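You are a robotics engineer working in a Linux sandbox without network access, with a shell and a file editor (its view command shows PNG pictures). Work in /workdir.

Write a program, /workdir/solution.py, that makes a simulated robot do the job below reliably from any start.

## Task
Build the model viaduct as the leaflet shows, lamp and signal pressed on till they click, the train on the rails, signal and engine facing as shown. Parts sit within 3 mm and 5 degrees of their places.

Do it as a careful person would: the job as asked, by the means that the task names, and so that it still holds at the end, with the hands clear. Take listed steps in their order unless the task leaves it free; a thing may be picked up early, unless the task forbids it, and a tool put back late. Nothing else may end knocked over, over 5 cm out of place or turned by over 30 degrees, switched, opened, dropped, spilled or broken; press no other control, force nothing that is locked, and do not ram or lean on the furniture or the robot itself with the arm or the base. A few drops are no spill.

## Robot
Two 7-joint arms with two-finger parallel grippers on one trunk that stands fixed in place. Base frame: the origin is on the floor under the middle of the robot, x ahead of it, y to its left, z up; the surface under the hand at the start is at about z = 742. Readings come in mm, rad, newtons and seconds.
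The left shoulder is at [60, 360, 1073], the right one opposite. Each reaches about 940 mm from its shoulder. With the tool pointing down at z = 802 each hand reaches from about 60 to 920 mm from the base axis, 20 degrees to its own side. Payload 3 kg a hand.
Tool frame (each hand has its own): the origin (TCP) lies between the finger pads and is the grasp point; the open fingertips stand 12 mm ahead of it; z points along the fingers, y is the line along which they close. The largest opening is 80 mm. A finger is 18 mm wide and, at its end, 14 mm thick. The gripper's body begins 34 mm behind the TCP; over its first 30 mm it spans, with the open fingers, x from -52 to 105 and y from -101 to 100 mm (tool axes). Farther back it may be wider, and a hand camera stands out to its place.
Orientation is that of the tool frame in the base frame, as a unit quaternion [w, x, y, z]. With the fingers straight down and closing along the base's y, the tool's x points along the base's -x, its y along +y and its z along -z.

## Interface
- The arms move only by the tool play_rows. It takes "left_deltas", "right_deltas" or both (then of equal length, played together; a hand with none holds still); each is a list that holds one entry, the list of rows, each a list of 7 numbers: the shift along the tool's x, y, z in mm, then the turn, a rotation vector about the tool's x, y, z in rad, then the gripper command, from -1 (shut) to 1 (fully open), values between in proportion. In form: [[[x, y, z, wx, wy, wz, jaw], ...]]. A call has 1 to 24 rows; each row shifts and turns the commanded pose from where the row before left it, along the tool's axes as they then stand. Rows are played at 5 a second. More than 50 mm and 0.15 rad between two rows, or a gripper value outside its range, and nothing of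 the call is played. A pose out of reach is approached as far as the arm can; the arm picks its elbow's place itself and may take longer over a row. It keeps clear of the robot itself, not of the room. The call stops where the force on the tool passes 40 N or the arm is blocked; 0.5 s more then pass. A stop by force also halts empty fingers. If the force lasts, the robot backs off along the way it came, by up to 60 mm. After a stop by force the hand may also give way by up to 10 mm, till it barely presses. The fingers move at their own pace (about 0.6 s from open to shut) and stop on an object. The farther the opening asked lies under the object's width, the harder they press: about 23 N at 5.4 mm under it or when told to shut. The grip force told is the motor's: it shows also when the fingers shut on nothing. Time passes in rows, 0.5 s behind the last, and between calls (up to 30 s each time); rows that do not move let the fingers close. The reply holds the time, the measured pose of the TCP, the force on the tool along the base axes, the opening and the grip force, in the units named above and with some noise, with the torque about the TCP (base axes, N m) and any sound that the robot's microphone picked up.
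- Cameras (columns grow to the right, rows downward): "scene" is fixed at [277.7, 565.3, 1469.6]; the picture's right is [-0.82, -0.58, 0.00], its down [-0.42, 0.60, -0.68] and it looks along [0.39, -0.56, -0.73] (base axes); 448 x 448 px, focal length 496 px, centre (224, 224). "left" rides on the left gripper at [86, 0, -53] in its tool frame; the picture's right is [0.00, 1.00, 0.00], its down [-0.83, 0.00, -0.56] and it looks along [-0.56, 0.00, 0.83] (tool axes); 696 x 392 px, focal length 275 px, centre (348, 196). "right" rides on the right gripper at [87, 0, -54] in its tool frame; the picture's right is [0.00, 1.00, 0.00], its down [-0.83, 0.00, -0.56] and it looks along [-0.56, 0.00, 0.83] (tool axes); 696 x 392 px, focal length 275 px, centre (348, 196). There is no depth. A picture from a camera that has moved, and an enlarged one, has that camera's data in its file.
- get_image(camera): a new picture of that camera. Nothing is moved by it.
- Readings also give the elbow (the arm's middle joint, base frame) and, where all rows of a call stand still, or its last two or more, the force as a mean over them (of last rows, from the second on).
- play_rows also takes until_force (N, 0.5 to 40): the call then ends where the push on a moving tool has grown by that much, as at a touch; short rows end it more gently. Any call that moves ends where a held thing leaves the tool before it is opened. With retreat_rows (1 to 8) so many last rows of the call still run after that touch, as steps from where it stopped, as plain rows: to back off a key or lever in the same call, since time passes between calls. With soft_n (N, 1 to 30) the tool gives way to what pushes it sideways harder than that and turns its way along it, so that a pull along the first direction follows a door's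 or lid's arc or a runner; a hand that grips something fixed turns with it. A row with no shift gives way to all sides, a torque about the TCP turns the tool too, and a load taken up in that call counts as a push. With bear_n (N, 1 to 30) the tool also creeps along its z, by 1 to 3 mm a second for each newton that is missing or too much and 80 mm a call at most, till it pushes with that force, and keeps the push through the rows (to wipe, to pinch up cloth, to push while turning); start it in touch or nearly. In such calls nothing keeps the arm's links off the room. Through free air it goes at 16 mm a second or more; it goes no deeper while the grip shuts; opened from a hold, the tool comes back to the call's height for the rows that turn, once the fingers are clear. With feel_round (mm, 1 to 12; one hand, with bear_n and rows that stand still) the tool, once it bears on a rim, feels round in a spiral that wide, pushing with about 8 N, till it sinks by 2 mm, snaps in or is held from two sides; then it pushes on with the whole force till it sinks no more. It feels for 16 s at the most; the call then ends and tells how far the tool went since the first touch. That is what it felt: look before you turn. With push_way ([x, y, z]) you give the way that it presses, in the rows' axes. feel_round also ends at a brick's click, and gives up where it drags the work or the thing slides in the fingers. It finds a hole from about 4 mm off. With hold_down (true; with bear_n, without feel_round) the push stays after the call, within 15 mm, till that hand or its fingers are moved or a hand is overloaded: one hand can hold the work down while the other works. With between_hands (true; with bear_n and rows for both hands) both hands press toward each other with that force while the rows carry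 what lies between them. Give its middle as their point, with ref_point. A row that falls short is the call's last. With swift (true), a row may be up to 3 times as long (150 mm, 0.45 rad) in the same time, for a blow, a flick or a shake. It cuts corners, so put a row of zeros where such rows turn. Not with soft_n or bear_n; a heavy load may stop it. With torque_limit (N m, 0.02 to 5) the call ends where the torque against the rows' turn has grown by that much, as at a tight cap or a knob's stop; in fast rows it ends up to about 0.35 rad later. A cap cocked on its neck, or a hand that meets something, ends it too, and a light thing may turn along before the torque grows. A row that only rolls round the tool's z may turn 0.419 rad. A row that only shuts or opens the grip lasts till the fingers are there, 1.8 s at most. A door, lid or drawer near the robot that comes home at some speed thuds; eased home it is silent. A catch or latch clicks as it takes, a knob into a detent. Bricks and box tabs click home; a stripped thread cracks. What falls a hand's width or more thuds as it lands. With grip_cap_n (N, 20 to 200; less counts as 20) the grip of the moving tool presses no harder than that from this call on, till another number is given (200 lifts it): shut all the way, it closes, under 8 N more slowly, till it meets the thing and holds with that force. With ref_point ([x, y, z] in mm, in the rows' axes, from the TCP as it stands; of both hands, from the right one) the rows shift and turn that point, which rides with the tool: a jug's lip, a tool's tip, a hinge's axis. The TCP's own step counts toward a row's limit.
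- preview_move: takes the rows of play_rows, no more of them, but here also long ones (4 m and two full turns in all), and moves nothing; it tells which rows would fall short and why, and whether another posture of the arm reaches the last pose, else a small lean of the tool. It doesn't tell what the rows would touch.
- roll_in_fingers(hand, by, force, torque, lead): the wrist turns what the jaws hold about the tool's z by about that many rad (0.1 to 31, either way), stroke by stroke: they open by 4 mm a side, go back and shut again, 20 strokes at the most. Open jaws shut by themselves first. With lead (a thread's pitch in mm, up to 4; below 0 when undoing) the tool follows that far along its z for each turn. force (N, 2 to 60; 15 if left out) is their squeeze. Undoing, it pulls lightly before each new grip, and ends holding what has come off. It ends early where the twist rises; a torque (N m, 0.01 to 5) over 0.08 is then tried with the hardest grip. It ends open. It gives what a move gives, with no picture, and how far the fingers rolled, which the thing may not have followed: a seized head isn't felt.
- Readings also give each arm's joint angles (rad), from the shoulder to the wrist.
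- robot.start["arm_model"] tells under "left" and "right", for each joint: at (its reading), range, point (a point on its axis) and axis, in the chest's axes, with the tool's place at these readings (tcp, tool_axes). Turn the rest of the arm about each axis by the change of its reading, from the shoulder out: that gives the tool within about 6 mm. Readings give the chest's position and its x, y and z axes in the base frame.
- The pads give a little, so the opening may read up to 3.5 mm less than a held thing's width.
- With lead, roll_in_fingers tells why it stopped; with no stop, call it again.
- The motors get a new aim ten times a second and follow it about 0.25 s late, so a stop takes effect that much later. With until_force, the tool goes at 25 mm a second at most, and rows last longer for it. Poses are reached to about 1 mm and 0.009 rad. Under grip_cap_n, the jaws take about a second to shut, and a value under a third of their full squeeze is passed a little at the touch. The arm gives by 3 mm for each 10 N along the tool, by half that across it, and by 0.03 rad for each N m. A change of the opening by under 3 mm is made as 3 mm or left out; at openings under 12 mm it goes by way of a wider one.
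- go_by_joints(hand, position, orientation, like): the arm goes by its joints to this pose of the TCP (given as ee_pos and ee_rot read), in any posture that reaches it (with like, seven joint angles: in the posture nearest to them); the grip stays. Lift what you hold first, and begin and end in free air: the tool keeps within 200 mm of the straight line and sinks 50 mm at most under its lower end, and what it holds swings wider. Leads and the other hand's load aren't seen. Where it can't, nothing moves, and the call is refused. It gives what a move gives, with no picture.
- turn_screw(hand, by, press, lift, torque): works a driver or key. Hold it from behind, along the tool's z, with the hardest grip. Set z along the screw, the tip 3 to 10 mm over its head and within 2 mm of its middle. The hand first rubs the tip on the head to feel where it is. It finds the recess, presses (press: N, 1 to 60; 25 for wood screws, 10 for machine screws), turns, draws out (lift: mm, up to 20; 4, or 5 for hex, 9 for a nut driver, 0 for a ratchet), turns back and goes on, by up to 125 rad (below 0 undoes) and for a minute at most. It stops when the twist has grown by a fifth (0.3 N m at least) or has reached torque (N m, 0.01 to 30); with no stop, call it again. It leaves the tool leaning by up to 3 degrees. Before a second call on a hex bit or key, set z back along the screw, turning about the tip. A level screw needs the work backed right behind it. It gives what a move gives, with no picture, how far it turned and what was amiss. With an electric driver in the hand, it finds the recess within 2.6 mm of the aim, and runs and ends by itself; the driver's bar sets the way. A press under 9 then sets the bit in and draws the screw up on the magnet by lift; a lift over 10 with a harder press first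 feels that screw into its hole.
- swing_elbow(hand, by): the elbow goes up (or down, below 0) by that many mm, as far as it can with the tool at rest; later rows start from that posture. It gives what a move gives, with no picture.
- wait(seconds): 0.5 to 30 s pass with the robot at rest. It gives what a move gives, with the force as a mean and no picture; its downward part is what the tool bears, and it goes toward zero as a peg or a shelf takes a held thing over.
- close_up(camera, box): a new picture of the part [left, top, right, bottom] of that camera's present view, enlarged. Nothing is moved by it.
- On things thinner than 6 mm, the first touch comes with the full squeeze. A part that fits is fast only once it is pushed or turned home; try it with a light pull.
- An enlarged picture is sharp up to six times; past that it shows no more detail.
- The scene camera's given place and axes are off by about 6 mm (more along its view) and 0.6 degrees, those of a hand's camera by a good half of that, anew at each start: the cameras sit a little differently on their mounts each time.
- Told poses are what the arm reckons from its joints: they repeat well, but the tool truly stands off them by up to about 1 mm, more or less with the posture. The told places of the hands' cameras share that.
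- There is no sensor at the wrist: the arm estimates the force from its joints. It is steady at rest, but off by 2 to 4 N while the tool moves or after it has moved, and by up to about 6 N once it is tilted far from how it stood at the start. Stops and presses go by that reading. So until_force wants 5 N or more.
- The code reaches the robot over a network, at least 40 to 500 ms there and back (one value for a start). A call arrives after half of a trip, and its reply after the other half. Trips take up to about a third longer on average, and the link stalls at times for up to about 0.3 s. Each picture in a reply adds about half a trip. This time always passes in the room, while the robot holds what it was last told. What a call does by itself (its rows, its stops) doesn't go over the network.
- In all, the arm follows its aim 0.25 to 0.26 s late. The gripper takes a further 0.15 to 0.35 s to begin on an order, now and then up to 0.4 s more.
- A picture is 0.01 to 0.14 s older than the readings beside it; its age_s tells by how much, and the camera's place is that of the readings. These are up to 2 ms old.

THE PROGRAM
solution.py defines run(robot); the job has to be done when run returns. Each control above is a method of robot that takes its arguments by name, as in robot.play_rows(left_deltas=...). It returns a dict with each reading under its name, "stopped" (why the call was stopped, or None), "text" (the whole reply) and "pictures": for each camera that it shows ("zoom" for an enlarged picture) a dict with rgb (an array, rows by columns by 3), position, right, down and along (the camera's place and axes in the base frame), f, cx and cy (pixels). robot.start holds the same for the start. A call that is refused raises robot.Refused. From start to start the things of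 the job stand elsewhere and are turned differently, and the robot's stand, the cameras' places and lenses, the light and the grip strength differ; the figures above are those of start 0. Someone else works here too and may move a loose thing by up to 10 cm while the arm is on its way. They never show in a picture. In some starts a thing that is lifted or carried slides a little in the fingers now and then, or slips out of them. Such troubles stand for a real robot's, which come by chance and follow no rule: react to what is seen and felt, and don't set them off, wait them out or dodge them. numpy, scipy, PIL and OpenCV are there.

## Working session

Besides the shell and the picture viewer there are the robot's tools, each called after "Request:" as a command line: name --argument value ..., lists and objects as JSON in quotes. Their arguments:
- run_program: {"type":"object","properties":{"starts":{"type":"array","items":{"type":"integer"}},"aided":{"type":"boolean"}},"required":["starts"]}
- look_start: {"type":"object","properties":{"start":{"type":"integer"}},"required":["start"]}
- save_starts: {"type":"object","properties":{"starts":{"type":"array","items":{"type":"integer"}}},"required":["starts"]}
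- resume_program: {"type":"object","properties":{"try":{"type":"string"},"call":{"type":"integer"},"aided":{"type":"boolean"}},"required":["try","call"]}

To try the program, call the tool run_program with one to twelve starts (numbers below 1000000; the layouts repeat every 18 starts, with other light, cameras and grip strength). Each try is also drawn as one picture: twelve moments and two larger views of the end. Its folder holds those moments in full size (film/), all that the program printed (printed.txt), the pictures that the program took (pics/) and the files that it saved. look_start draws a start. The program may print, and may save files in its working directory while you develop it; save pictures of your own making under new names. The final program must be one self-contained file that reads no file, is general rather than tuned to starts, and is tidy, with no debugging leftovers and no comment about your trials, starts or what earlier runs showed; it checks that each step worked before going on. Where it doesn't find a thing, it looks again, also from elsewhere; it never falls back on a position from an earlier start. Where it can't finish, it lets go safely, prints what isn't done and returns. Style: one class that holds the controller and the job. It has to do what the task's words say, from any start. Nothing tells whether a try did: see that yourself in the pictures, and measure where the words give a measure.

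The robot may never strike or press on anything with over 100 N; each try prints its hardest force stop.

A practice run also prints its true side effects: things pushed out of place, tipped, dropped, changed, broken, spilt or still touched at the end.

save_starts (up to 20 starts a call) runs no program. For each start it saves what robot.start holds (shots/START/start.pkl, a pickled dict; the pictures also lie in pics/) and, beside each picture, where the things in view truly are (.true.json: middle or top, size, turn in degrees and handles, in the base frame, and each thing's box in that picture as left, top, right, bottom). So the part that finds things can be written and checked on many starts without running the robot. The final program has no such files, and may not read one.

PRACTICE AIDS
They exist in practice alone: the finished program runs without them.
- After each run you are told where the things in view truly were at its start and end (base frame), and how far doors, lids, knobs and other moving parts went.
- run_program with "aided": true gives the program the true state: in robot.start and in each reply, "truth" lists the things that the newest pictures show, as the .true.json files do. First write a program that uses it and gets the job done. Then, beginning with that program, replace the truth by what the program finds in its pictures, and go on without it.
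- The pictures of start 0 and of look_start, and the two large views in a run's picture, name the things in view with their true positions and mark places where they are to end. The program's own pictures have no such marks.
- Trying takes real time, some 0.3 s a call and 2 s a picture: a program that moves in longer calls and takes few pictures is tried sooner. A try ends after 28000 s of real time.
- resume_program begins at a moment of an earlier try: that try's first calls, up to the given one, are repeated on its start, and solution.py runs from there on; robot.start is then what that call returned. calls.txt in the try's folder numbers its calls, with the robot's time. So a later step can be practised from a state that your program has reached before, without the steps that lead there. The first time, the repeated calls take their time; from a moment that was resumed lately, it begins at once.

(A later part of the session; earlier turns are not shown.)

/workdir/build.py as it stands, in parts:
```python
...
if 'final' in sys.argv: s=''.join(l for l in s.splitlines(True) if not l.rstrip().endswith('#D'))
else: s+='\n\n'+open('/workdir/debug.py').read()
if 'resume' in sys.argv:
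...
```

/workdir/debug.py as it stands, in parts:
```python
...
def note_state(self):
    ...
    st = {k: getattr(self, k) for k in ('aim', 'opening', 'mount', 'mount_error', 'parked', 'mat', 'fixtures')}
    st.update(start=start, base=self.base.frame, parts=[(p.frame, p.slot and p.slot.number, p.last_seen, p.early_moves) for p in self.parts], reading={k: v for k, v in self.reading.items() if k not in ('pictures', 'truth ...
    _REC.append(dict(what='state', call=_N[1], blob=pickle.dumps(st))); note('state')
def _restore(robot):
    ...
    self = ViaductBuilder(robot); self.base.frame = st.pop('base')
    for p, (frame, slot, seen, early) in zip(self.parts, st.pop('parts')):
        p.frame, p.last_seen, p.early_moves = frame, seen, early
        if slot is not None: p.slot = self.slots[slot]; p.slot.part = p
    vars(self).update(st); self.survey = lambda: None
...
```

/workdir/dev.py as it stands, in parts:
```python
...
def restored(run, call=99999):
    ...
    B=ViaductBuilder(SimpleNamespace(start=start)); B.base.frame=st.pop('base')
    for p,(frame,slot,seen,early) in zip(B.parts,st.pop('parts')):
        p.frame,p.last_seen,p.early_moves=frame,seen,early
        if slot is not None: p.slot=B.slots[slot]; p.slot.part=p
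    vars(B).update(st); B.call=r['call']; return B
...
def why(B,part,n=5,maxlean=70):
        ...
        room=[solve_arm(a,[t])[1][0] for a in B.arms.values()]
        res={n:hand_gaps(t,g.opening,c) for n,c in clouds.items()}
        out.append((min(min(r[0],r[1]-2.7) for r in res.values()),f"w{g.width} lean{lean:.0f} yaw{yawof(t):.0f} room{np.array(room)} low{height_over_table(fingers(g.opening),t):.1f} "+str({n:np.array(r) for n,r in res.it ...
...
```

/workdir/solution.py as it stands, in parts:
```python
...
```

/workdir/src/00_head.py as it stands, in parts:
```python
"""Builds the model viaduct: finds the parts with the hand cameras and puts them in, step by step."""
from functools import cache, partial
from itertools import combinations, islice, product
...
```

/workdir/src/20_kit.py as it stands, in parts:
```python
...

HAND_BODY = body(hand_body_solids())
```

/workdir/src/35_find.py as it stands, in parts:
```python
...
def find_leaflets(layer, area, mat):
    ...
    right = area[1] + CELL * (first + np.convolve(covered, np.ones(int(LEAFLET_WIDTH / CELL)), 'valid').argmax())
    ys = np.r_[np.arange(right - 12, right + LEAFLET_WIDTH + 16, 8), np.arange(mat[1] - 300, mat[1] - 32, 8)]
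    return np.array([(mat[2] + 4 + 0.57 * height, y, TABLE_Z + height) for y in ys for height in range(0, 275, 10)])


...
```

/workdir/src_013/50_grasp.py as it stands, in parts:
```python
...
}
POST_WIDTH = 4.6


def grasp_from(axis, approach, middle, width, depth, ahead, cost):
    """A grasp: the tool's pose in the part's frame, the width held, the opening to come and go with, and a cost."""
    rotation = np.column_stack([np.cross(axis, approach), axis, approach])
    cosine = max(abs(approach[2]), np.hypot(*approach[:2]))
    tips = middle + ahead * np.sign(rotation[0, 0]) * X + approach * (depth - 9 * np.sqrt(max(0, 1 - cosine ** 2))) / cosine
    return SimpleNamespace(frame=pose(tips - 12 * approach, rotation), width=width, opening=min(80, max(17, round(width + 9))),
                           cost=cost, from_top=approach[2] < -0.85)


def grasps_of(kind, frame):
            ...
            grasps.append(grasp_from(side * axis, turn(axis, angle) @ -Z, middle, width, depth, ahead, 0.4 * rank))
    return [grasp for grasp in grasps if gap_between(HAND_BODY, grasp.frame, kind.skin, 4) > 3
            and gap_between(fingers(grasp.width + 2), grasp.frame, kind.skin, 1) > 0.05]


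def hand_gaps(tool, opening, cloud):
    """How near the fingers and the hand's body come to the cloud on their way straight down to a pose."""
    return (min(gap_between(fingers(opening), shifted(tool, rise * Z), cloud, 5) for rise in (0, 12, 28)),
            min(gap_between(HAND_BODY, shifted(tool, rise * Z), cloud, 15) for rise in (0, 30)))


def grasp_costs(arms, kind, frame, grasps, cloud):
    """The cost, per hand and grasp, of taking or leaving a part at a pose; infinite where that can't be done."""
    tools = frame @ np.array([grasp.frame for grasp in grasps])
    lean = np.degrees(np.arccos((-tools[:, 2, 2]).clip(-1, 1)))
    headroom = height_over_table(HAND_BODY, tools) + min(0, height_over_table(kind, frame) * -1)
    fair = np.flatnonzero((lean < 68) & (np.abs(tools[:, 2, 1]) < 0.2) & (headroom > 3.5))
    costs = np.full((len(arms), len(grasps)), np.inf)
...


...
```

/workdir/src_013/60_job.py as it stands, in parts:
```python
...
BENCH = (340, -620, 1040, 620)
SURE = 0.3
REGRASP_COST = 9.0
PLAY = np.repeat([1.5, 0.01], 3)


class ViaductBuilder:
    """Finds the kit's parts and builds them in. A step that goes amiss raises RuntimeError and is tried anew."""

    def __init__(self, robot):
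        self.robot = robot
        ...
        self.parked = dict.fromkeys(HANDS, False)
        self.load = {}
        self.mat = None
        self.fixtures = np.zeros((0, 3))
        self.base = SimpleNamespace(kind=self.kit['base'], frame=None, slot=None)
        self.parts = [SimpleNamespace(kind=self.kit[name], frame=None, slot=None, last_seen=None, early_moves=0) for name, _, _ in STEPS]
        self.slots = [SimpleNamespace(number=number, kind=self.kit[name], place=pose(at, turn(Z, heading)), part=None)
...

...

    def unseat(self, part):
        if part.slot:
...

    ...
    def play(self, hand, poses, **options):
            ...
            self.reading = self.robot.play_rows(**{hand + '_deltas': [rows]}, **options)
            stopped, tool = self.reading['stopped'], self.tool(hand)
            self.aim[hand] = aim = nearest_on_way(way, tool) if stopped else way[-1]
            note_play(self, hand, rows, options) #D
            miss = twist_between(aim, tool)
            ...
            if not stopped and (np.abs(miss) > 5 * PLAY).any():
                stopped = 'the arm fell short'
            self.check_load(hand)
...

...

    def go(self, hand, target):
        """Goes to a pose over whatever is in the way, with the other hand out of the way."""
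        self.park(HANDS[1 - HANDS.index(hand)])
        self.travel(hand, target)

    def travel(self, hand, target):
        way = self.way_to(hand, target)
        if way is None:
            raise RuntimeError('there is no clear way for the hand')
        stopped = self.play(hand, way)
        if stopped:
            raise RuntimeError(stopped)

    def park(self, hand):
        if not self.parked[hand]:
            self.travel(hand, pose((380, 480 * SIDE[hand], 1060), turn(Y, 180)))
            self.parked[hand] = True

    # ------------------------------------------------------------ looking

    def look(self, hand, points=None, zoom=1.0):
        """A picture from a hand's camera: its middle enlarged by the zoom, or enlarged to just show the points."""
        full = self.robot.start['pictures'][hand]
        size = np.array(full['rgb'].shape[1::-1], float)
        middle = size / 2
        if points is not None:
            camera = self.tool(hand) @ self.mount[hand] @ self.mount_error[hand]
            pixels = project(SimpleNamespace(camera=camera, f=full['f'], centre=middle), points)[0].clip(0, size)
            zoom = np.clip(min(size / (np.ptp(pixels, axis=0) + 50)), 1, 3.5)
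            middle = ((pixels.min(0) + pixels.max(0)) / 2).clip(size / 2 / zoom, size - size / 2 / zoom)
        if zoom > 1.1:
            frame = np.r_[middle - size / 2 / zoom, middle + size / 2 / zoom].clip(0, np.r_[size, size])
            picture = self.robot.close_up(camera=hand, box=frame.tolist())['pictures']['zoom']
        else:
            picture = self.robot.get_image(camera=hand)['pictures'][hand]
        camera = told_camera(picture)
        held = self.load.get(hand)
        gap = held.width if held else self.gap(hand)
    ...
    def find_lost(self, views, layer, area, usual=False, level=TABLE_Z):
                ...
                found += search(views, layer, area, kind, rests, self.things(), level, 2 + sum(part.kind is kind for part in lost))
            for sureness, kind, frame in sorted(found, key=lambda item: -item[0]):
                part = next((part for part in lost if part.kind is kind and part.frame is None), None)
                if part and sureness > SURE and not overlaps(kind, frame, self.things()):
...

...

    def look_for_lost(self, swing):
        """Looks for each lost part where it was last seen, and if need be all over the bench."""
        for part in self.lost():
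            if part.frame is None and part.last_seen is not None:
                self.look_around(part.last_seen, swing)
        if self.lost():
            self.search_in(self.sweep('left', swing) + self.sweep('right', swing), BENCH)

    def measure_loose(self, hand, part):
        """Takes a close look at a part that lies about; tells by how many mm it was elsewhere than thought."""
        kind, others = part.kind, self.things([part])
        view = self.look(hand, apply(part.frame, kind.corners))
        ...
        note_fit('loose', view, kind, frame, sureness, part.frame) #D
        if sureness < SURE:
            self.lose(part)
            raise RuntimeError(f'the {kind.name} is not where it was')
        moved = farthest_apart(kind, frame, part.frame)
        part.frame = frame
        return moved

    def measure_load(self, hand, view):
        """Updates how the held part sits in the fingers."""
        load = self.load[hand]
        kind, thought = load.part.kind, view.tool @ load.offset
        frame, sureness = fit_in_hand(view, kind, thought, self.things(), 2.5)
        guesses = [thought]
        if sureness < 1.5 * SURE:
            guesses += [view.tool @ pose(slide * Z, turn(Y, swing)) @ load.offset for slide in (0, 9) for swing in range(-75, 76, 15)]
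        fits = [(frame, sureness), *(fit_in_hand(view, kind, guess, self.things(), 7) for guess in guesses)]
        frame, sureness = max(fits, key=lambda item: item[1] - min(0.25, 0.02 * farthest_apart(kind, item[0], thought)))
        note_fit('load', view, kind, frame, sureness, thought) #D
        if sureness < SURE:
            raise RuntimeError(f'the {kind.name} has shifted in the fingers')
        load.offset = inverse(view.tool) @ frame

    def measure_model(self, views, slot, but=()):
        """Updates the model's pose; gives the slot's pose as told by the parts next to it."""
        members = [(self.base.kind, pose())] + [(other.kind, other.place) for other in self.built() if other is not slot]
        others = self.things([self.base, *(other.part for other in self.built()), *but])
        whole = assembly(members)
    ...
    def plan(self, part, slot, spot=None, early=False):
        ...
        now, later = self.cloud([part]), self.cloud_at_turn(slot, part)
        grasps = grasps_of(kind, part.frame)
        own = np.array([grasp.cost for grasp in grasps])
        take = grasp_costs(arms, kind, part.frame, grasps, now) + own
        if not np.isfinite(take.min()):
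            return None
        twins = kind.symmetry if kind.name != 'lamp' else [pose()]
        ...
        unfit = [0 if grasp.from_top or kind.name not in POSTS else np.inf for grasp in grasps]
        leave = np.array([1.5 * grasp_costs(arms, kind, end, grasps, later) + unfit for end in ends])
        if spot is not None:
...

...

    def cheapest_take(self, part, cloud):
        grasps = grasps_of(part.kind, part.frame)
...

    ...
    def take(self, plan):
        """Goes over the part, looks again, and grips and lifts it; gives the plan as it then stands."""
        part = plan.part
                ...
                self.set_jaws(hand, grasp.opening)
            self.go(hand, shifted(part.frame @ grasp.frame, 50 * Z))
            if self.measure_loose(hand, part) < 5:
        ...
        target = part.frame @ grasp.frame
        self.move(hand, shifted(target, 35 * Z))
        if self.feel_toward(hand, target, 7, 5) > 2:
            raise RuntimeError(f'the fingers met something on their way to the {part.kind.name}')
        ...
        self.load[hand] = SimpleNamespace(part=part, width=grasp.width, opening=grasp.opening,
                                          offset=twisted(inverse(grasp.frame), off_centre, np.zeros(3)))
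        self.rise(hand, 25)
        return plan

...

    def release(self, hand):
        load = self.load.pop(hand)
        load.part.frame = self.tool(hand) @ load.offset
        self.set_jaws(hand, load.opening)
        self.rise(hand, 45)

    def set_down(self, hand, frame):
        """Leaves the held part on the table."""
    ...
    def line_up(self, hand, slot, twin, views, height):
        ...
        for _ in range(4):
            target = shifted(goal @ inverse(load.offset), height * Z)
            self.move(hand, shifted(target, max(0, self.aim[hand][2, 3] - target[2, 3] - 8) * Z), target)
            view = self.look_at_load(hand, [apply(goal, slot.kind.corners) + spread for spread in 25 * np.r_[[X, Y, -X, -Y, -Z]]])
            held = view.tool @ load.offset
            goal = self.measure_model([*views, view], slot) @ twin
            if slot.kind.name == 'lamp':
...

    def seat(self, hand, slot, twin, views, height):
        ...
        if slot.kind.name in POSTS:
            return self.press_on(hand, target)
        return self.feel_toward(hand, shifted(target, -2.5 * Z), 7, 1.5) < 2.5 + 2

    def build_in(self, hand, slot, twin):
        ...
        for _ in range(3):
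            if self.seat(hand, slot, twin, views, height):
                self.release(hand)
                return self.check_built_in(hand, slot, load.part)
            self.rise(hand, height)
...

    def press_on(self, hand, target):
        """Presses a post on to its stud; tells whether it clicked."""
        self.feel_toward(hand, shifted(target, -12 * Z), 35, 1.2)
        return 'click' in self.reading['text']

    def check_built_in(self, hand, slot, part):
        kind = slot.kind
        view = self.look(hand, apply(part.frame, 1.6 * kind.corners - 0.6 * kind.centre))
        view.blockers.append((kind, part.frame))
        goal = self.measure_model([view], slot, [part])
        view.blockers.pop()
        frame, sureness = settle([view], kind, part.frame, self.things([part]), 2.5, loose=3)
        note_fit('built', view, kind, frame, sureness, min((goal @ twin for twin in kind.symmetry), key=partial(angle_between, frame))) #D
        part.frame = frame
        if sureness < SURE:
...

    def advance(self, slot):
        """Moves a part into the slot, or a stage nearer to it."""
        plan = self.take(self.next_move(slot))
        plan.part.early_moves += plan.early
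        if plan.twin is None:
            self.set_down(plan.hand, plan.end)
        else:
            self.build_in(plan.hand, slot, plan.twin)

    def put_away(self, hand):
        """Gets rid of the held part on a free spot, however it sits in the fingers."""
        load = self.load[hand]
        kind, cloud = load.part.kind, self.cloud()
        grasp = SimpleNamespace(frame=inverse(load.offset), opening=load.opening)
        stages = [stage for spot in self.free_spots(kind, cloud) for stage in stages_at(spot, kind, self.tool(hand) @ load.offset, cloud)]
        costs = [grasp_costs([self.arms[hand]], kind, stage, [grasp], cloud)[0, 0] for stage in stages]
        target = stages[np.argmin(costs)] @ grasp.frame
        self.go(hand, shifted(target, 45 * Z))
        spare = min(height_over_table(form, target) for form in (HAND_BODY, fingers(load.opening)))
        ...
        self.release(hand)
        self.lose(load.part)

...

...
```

View /workdir/v/top.png

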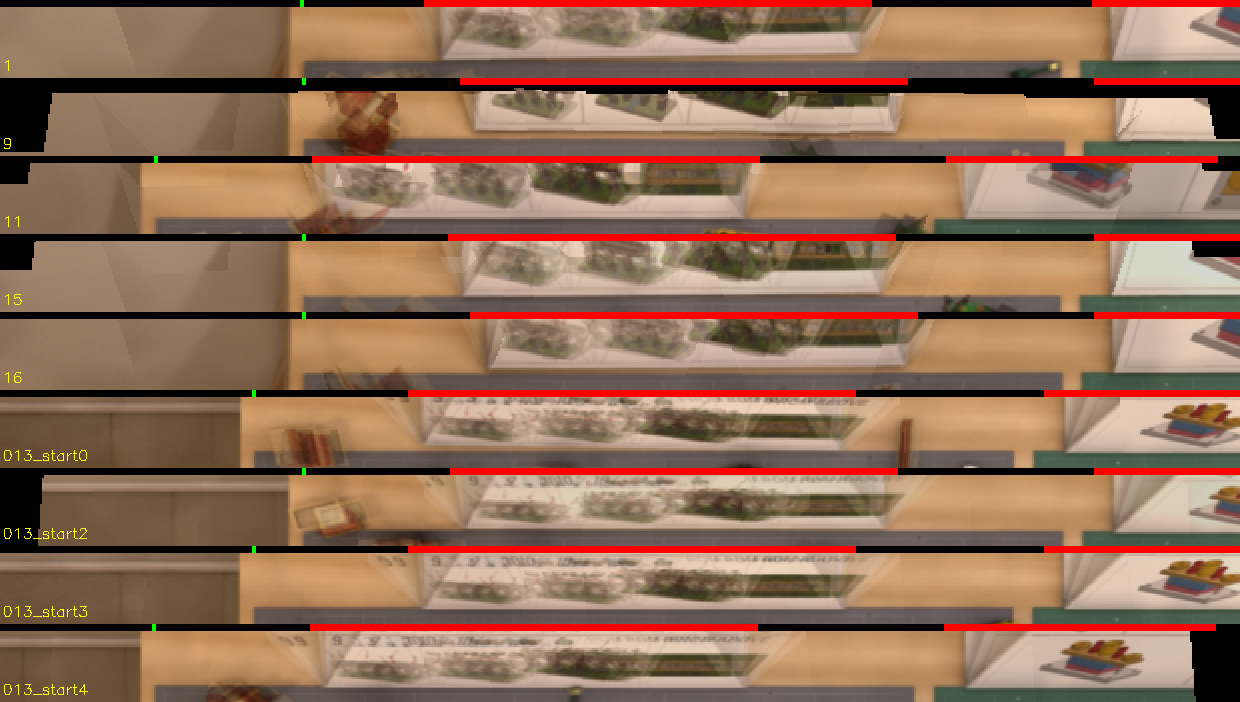

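```bash
cd /workdir && cat > ed.py <<'E'
import re
def sub(f,a,b,n=1):
    s=open(f).read(); assert s.count(a)>=1,(f,a); s=s.replace(a,b) if n==0 else s.replace(a,b,n); open(f,'w').write(s)
def redef(f,name,new):
    """replace a top-level function or a method by name"""
    s=open(f).read(); m=re.search(r'^( *)def '+name+r'\(',s,re.M); assert m,name; ind=m.group(1)
    e=re.compile(r'\n\n+(?= {0,%d}[^ \n])'%len(ind)).search(s,m.end()); end=e.start() if e else len(s)
    open(f,'w').write(s[:m.start()]+new.strip('\n')+(s[end:] if e else '\n'))
H,S,K,T,F,A,G,J=('src/'+n+'.py' for n in ('00_head','10_solids','20_kit','30_fit','35_find','40_arm','50_grasp','60_job'))
E
python - <<'E'
from ed import *
sub(F,'mat[1] - 300','mat[1] - 420')
sub(K,'HAND_BODY = body(hand_body_solids())','HAND_BODY = body(hand_body_solids())\nLENS = np.array([86.0, 0.0, -53.0])')
sub(G,'''    return [grasp for grasp in grasps if gap_between(HAND_BODY, grasp.frame, kind.skin, 4) > 3
            and gap_between(fingers(grasp.width + 2), grasp.frame, kind.skin, 1) > 0.05]
''','''    return [grasp for grasp in grasps if pads_alone_touch(kind, grasp)]


def pads_alone_touch(kind, grasp):
    return (gap_between(HAND_BODY, grasp.frame, kind.skin, 4) > 3
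            and gap_between(fingers(round(grasp.width) + 2), grasp.frame, kind.skin, 1) > 0.05)


def pinches_of(kind, frame):
    """Makeshift grasps of a part as it now lies: between any two opposite faces, all along it, deep and shallow."""
    up = frame[2, :3]
    grasps = []
    for axis, lean in product((X, -X, Y, -Y, Z, -Z), (0, -20, 20, -40, 40, -60, 60)):
        if abs(axis @ up) > MOST_ROLL:
            continue
        approach = turn(axis, lean) @ unit(axis * (axis @ up) - up)
        rotation = np.column_stack([np.cross(axis, approach), axis, approach])
        skin, faces, middle = kind.skin @ rotation, kind.faces.points @ rotation, kind.centre @ rotation
        facing = kind.faces.normals @ axis
        for lever, depth in product(range(-60, 61, 12), (5, 10, 16)):
            x = middle[0] + lever
            strip = skin[np.abs(skin[:, 0] - x) < 10]
            if len(strip) == 0:
                continue
            tips = strip[:, 2].min() + depth
            sides = np.sort(strip[strip[:, 2] < tips + 0.5, 1])[[0, -1]]
            under_pads = (np.abs(faces[:, 0] - x) < 9) & (faces[:, 2] < tips)
            touched = [faces[under_pads & (np.abs(faces[:, 1] - y) < 0.7) & (sign * facing > 0.95)] for sign, y in zip((-1, 1), sides)]
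            area, width = min(map(len, touched)), sides[1] - sides[0]
            if area > 1 and width < 72 and np.linalg.norm((touched[0].mean(0) - touched[1].mean(0))[::2]) < 5:
                grasps.append(SimpleNamespace(frame=pose(rotation @ (x, sides.mean(), tips - 12), rotation), width=width,
                                              opening=opening_for(width), cost=2 + abs(lever) / 25 + 8 / area, from_top=False))
    return [grasp for grasp in grasps if pads_alone_touch(kind, grasp)]


def way_off(tool):
    """The direction nearest to straight up in which the open fingers slide off a part."""
    return unit(Z - tool[:3, 1] * tool[2, 1])
''')
sub(G,'''POST_WIDTH = 4.6
''','''POST_WIDTH = 4.6
MOST_ROLL = 0.55


def opening_for(width):
    return min(80, max(17, round(width + 9)))
''')
sub(G,"opening=min(80, max(17, round(width + 9))),\n","opening=opening_for(width),\n")
redef(G,'hand_gaps','''
def hand_gaps(tool, opening, cloud):
    """How near the fingers and the hand's body come to the cloud on their way down to a pose."""
    return (min(gap_between(fingers(opening), shifted(tool, rise * way_off(tool)), cloud, 5) for rise in (0, 12, 28)),
            min(gap_between(HAND_BODY, shifted(tool, rise * way_off(tool)), cloud, 15) for rise in (0, 30)))


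def share_hidden(tree, lens, points):
    """The share of the points that a cloud, given as a search tree, hides from a lens."""
    rays = lens + np.linspace(0, 0.8, 28)[:, None, None] * (points - lens)
    return np.isfinite(tree.query(rays, distance_upper_bound=2.8)[0]).any(0).mean()
''')
redef(G,'grasp_costs','''
def grasp_costs(arms, kind, frame, grasps, cloud, seating=False):
    """The cost, per hand and grasp, of taking or leaving a part at a pose; infinite where that can't be done.

    For seating a part the camera also has to see it from just above that pose.
    """
    costs = np.full((len(arms), len(grasps)), np.inf)
    tools = frame @ np.array([grasp.frame for grasp in grasps]).reshape(-1, 4, 4)
    lean = np.degrees(np.arccos((-tools[:, 2, 2]).clip(-1, 1)))
    sunk = min(0, height_over_table(kind, frame))
    headroom = height_over_table(HAND_BODY, tools) - sunk
    fair = np.flatnonzero((lean < 68) & (np.abs(tools[:, 2, 1]) < MOST_ROLL) & (headroom > 3.5))
    if len(fair) == 0:
        return costs
    raised = tools[fair] + 50 * np.outer([0, 0, 1, 0], [0, 0, 0, 1])
    for row, arm in zip(costs, arms):
        _, room, joints = solve_arm(arm, np.concatenate([tools[fair], raised]))
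        room = np.where(joints[:, 5, 0] > 270, room, -1).reshape(2, -1).min(0)
        row[fair] = np.where(room > 0.06, 3 * (1 - room / 0.35).clip(0) ** 2, np.inf)
    cloud = cloud[np.linalg.norm(cloud - frame[:3, 3], axis=1) < 330 + kind.radius]
    tree = cKDTree(cloud) if seating else None
    skin = apply(shifted(frame, 12 * Z), kind.faces.points[::len(kind.faces.points) // 24])
    cloud = np.vstack([cloud, apply(frame, kind.skin)])
    for i in np.flatnonzero(np.isfinite(costs).any(0)):
        tips, hand = hand_gaps(tools[i], grasps[i].opening, cloud)
        low = height_over_table(fingers(grasps[i].opening), tools[i]) - sunk
        hand = min(hand, headroom[i])
        crowded = 4 * (1 - tips / 5) ** 2 + 4 * (1 - hand / 15) ** 2 if tips > 0.3 and hand > 3 and low > 0.3 else np.inf
        if seating and np.isfinite(crowded):
            crowded += 12 * share_hidden(tree, apply(tools[i], LENS) + 12 * Z, skin) ** 2
        costs[:, i] += crowded + (lean[i] / 25) ** 2
    return costs
''')

sub(J,'SURE = 0.3\n','SURE = 0.4\n')
sub(J,"        self.load = {}\n","        self.load = {}\n        self.phantoms = []\n        self.clicked = False\n")
sub(J,"            stopped, tool = self.reading['stopped'], self.tool(hand)\n","            stopped, tool = self.reading['stopped'], self.tool(hand)\n            self.clicked |= 'snap' in self.reading['text']\n")
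redef(J,'go','''
    def go(self, hand, target):
        """Goes to a pose over whatever is in the way, with the other hand out of the way."""
        self.park(other_hand(hand))
        self.travel(hand, target)
''')
redef(J,'travel','''
    def travel(self, hand, target):
        if self.wound_up(hand) > 0.9:
            self.straighten(hand)
        for last_try in (False, True):
            way = self.way_to(hand, target)
            if way is None and (last_try or self.wound_up(hand) < 0.2):
                raise RuntimeError('there is no clear way for the hand')
            stopped = self.play(hand, way) if way else FELL_SHORT
            if not stopped:
                return
            if last_try or stopped != FELL_SHORT:
                raise RuntimeError(stopped)
            self.straighten(hand)

    def wound_up(self, hand):
        """How far (rad) the shoulder is turned from the elbow-up posture that all planning reckons with."""
        angles, room, _ = solve_arm(self.arms[hand], [self.aim[hand]])
        return abs(angles[0, 0] - self.reading[hand + '_joint angles'][0]) if room[0] > 0.02 else np.pi

    def straighten(self, hand, target=None):
        """Takes the arm, high over the bench, by its joints into the elbow-up posture."""
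        if target is None:
            target = pose((540, 250 * SIDE[hand], 1040), turn(Y, 180))
        self.rise(hand, max(0, 1030 - self.aim[hand][2, 3]))
        x, y, z, w = Rotation.from_matrix(target[:3, :3]).as_quat().tolist()
        self.reading = self.robot.go_by_joints(hand=hand, position=target[:3, 3].tolist(), orientation=[w, x, y, z],
                                               like=solve_arm(self.arms[hand], [target])[0][0].tolist())
        note('straighten', hand, self.reading['stopped']) #D
        self.aim[hand] = self.tool(hand)
        self.check_load(hand)
''')
redef(J,'park','''
    def park(self, hand):
        if not self.parked[hand]:
            target = pose((380, 480 * SIDE[hand], 1060), turn(Y, 180))
            self.travel(hand, target)
            if self.wound_up(hand) > 0.45:
                self.straighten(hand, target)
            self.parked[hand] = True
''')
sub(J,"stopped = 'the arm fell short'","stopped = FELL_SHORT")
sub(J,"PLAY = np.repeat([1.5, 0.01], 3)\n","PLAY = np.repeat([1.5, 0.01], 3)\nFELL_SHORT = 'the arm fell short'\n\n\ndef other_hand(hand):\n    return HANDS[1 - HANDS.index(hand)]\n")
sub(J,"self.park(HANDS[1 - HANDS.index(hand)])","self.park(other_hand(hand))")
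sub(J,'''            for sureness, kind, frame in sorted(found, key=lambda item: -item[0]):
''','''            found = [(sureness - 0.07 * self.times_fooled(kind, frame), kind, frame) for sureness, kind, frame in found]
            for sureness, kind, frame in sorted(found, key=lambda item: -item[0]):
''')
redef(J,'review','''
    def times_fooled(self, kind, frame):
        """How often a part of this kind was expected at this place and wasn't there."""
        return sum(other is kind and np.linalg.norm(apply(frame, kind.centre) - spot) < 12 for other, spot in self.phantoms)

    def review(self, views):
        """Checks the model and all parts against the pictures, as far as they show them."""
        near = best_views(views, self.base.frame[:3, 3], 4)
        if colour_match(near, self.base.kind, self.base.frame, self.things([self.base]))[1] > 0.25:
            self.measure_model(near, self.slots[0])
        for part in self.parts:
            if part.frame is None or part.slot and self.bears_others(part.slot):
                continue
            near, others = best_views(views, apply(part.frame, part.kind.centre)), self.things([part])
            if colour_match(near, part.kind, part.frame, others)[1] > 0.55:
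                frame, sureness = settle(near, part.kind, part.frame, others)
                note('review', part.kind.name, bool(part.slot), sureness, frame, farthest_apart(part.kind, frame, part.frame)) #D
                if sureness < SURE - 0.08:
                    self.lose(part)
                elif not part.slot or not sits_at(part.kind, frame, part.frame):
                    self.unseat(part)
                    part.frame = frame

    def bears_others(self, slot):
        """Whether other built parts keep the slot's part from being lifted out."""
        above = [apply(other.place, other.kind.skin) for other in self.built() if other.place[2, 3] > slot.place[2, 3]]
        return any(gap_between(slot.kind, shifted(slot.place, 3 * Z), cloud, 0) < -1 for cloud in above)
''')
sub(J,'''        if sureness < SURE:
            self.lose(part)
            raise RuntimeError(f'the {kind.name} is not where it was')
''','''        if sureness < SURE - 0.03:
            self.lose(part)
            self.phantoms.append((kind, part.last_seen))
            raise RuntimeError(f'the {kind.name} is not where it was')
''')
redef(J,'measure_load','''
    def measure_load(self, hand, view):
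        """Updates how the held part sits in the fingers, unless the picture hardly shows it."""
        load = self.load[hand]
        kind, thought = load.part.kind, view.tool @ load.offset
        if colour_match([view], kind, thought, self.things())[1] < 0.1:
            return
        frame, sureness = fit_in_hand(view, kind, thought, self.things(), 2.5)
        guesses = [thought]
        if sureness < 1.1 * SURE:
            guesses += [view.tool @ pose(slide * Z, turn(Y, swing)) @ load.offset for slide in (0, 9) for swing in range(-75, 76, 15)]
        fits = [(frame, sureness), *(fit_in_hand(view, kind, guess, self.things(), 7) for guess in guesses)]
        frame, sureness = max(((frame, sureness - min(0.15, 0.015 * farthest_apart(kind, frame, thought))) for frame, sureness in fits),
                              key=lambda item: item[1])
        note_fit('load', view, kind, frame, sureness, thought) #D
        if sureness < 0.65 * SURE:
            raise RuntimeError(f'the {kind.name} has shifted in the fingers')
        load.offset = inverse(view.tool) @ frame
''')
sub(J,'''        grasps = grasps_of(kind, part.frame)
        own = np.array([grasp.cost for grasp in grasps])
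        take = grasp_costs(arms, kind, part.frame, grasps, now) + own
        if not np.isfinite(take.min()):
''','''        grasps, take = self.ways_to_take(part, now)
        own = np.array([grasp.cost for grasp in grasps])
        if not np.isfinite(take.min()):
''')
sub(J,"1.5 * grasp_costs(arms, kind, end, grasps, later) + unfit","1.5 * grasp_costs(arms, kind, end, grasps, later, True) + unfit")
redef(J,'cheapest_take','''
    def ways_to_take(self, part, cloud, makeshift=True):
        """Grasps of a part and their costs for each hand; with the best makeshift ones where no usual one is easy."""
        def costs_of(grasps):
            return grasp_costs(list(self.arms.values()), part.kind, part.frame, grasps, cloud) + [grasp.cost for grasp in grasps]

        grasps = grasps_of(part.kind, part.frame)
        costs = costs_of(grasps)
        if makeshift and costs.min() > 7:
            pinches = pinches_of(part.kind, part.frame)
            more = costs_of(pinches)
            best = [i for i in np.argsort(more.min(0))[:16] if np.isfinite(more[:, i].min())]
            return grasps + [pinches[i] for i in best], np.hstack([costs, more[:, best]])
        return grasps, costs

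    def cheapest_take(self, part, cloud):
        return self.ways_to_take(part, cloud, makeshift=False)[1].min()
''')
sub(J,'''        self.move(hand, shifted(target, 35 * Z))
        if self.feel_toward''','''        self.move(hand, shifted(target, 35 * way_off(target)))
        if self.feel_toward''')
sub(J,"self.go(hand, shifted(part.frame @ grasp.frame, 50 * Z))","self.go(hand, shifted(part.frame @ grasp.frame, 50 * way_off(part.frame @ grasp.frame)))")
sub(J,'''                                          offset=twisted(inverse(grasp.frame), off_centre, np.zeros(3)))
        self.rise(hand, 25)
        return plan''','''                                          offset=twisted(inverse(grasp.frame), off_centre, np.zeros(3)))
        return plan''')
sub(J,"looks again, and grips and lifts it;","looks again, and grips it;")
redef(J,'release','''
    def release(self, hand):
        load = self.load.pop(hand)
        load.part.frame = self.tool(hand) @ load.offset
        self.set_jaws(hand, load.opening)
        self.play(hand, line(self.aim[hand], shifted(self.aim[hand], 45 * way_off(self.aim[hand])), 10))
''')
sub(J,'''            target = shifted(goal @ inverse(load.offset), height * Z)
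            self.move(''','''            target = shifted(goal @ inverse(load.offset), height * Z)
            if angle_between(target, self.aim[hand]) > 6:
                self.rise(hand, 20)
                self.go(hand, shifted(target, 12 * Z))
            self.move(''')
redef(J,'press_on','''
    def press_on(self, hand, target):
        """Presses a post that has found its stud harder and harder; tells whether it clicked home."""
        self.clicked = False
        if self.feel_toward(hand, shifted(target, -3 * Z), 6, 1.2) > 3 + 5.5:
            return False
        for depth in (7, 12, 16, 18):
            if not self.clicked and np.linalg.norm(self.reading[hand + '_force']) < 33:
                note('press', depth, self.tool(hand)[2, 3] - target[2, 3]) #D
                self.feel_toward(hand, shifted(target, -depth * Z), 25, 1.2)
        self.play(hand, line(self.aim[hand], shifted(target, (self.tool(hand)[2, 3] - target[2, 3] - 0.5) * Z), 4))
        note('pressed', self.clicked, self.tool(hand)[2, 3] - target[2, 3]) #D
        return self.clicked
''')
sub(J,'''        if sureness < SURE:
            self.lose(part)
        if sureness < SURE or not sits_at(kind, frame, goal):
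            raise RuntimeError(f'the {kind.name} does not sit right')
        slot.part, part.slot, part.frame = part, slot, self.base.frame @ slot.place
''','''        if sureness < SURE - 0.08:
            self.lose(part)
        if part.frame is None or not sits_at(kind, frame, goal):
            raise RuntimeError(f'the {kind.name} does not sit right')
        self.enter(part, slot)
''')
sub(J,'''    def unseat(self, part):''','''    def enter(self, part, slot):
        slot.part, part.slot, part.frame = part, slot, self.base.frame @ slot.place

    def unseat(self, part):''')
sub(J,"last_seen=None, early_moves=0)","last_seen=None, early_moves=0, pressed=False)")
sub(J,'''            if self.seat(hand, slot, twin, views, height):
                self.release(hand)''','''            if self.seat(hand, slot, twin, views, height):
                load.part.pressed = slot.kind.name in POSTS
                self.release(hand)''')
redef(J,'advance','''
    def advance(self, slot):
        """Moves a part into the slot, or a stage nearer to it."""
        goal = self.base.frame @ slot.place
        for part in self.loose(slot.kind):
            if sits_at(part.kind, part.frame, goal) and part.pressed == (part.kind.name in POSTS):
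                return self.enter(part, slot)
            if part.pressed and np.linalg.norm(part.frame[:3, 3] - goal[:3, 3]) < 6:
                raise RuntimeError(f'the {part.kind.name} has clicked on askew')
        plan = self.take(self.next_move(slot))
        plan.part.early_moves += plan.early
        self.rise(plan.hand, 25)
        if plan.twin is None:
            self.set_down(plan.hand, plan.end)
        else:
            self.build_in(plan.hand, slot, plan.twin)

    def inspect(self):
        """Looks the finished model over from both ends."""
        for end in (-70, 70):
            point = apply(self.base.frame, (end, 0, 100))
            hand = 'left' if point[1] > self.base.frame[1, 3] else 'right'
            self.review(self.views_from(hand, [(point, heading, 25, 230) for heading in (-35, 35)], 1.3))
''')
s=open(J).read(); a=s.index('    def fill(self, slot):')
open(J,'w').write(s[:a]+'''    def recover(self, spot, swing):
        """Clears up after a mishap at a spot, and looks how things stand now."""
        self.withdraw()
        if all(part.last_seen is None for part in self.lost()):
            self.look_around(spot, swing)

    def build(self):
        """Works on the first empty slot till there is none; after a mishap it clears up and looks again first."""
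        mishaps, spot = Counter(), None
        for _ in range(90):
            number = next((slot.number for slot in self.slots if not slot.part), len(self.slots))
            swing = 25 * mishaps[number] - 25
            try:
                note_state(self) if spot is None else 0 #D
                if spot is not None:
                    self.recover(spot, swing)
                    spot = None
                elif number == len(self.slots):
                    self.inspect()
                    if len(self.built()) == len(self.slots):
                        return
                elif any(part.kind is self.slots[number].kind or part.last_seen is not None for part in self.lost()):
                    self.look_for_lost(swing)
                else:
                    self.advance(self.slots[number])
            except (RuntimeError, self.robot.Refused) as mishap:
                note('MISHAP', mishap) #D
                mishaps[number] += 1
                spot = min((self.tool(hand)[:3, 3] for hand in HANDS), key=lambda position: position[2])
                if mishaps[number] > 7:
                    raise
        raise RuntimeError('the work gets no further')

    def run(self):
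        try:
            self.survey()
            self.build()
        except (RuntimeError, self.robot.Refused) as mishap:
            missing = ', '.join(slot.kind.name for slot in self.slots if not slot.part)
            print(f'Gave up: {mishap}. Not built in: {missing or "nothing, but the last check is not done"}.')
        for step in (self.withdraw, self.withdraw, *(partial(self.park, hand) for hand in HANDS)):
            try:
                step()
            except (RuntimeError, self.robot.Refused) as mishap:
                print(f'Could not clear the hands away: {mishap}.')


def run(robot):
    ViaductBuilder(robot).run()
''')
redef(J,'look_for_lost','''
    def look_for_lost(self, swing):
        """Looks for each lost part where it was last seen, and if need be all over the bench."""
        for part in self.lost():
            if part.frame is None and part.last_seen is not None:
                self.look_around(part.last_seen, swing)
        if self.lost():
            self.search_in(self.sweep('left', swing) + self.sweep('right', swing), BENCH)
        if self.lost():
            raise RuntimeError(f'the {self.lost()[0].kind.name} is nowhere to be seen')
''')
sub(H,'from functools import','from collections import Counter\nfrom functools import')
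sub('debug.py',"p.last_seen, p.early_moves) for p","p.last_seen, p.early_moves, p.pressed) for p")
sub('debug.py',"for p, (frame, slot, seen, early) in","for p, (frame, slot, seen, early, *more) in")
sub('debug.py',"= frame, seen, early\n","= frame, seen, early; p.pressed = bool(more and more[0])\n")
sub('dev.py',"for p,(frame,slot,seen,early) in","for p,(frame,slot,seen,early,*more) in")
sub('dev.py',"=frame,seen,early\n","=frame,seen,early; p.pressed=bool(more and more[0])\n")
E
export OMP_NUM_THREADS=1 OPENBLAS_NUM_THREADS=1; python build.py; python - <<'E'
from dev import *
for run,call,n in (('013_start3',87,1),('013_start2',94,2),('013_start0',362,12)):
    B=restored(run,call); t=time.time(); p=B.next_move(B.slots[n]); t=time.time()-t
    print(run,round(t,1),p.part.kind.name,p.hand,p.cost,p.grasp.width,fs(p.part.frame@p.grasp.frame),fs(p.end),fs(p.end@p.grasp.frame))
    print([(s.kind.name,B.bears_others(s)) for s in B.built()])
E
```

```text
1983 lines
013_start3 20.2 abutment right 21.39925238453867 59.0 <720.1,-185.6,779.5 yaw109.6 tilt179.9> <332.0,-30.0,754.0 yaw0.0 tilt90.0> <361.5,-30.1,777.0 yaw-90.0 tilt179.7>
[('abutment', False)]
013_start2 2.1 pier left 3.862266982039235 44 <837.5,78.6,801.7 yaw-19.3 tilt163.6> <743.1,-30.0,752.0 yaw90.0 tilt0.2> <743.3,-28.6,811.4 yaw-90.0 tilt164.9>
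[('abutment', False), ('abutment', False)]
013_start0 5.0 lamp right 29.614658499977267 15 <724.6,-240.6,757.6 yaw171.9 tilt176.0> <432.5,24.2,748.0 yaw81.2 tilt94.0> <431.5,17.7,755.6 yaw-98.1 tilt176.0>
[('abutment', True), ('abutment', True), ('pier', True), ('pier', True), ('hut', False), ('arch', True), ('arch', True), ('arch', True), ('deck', True), ('track', False), ('parapet', False), ('parapet', False)]
```

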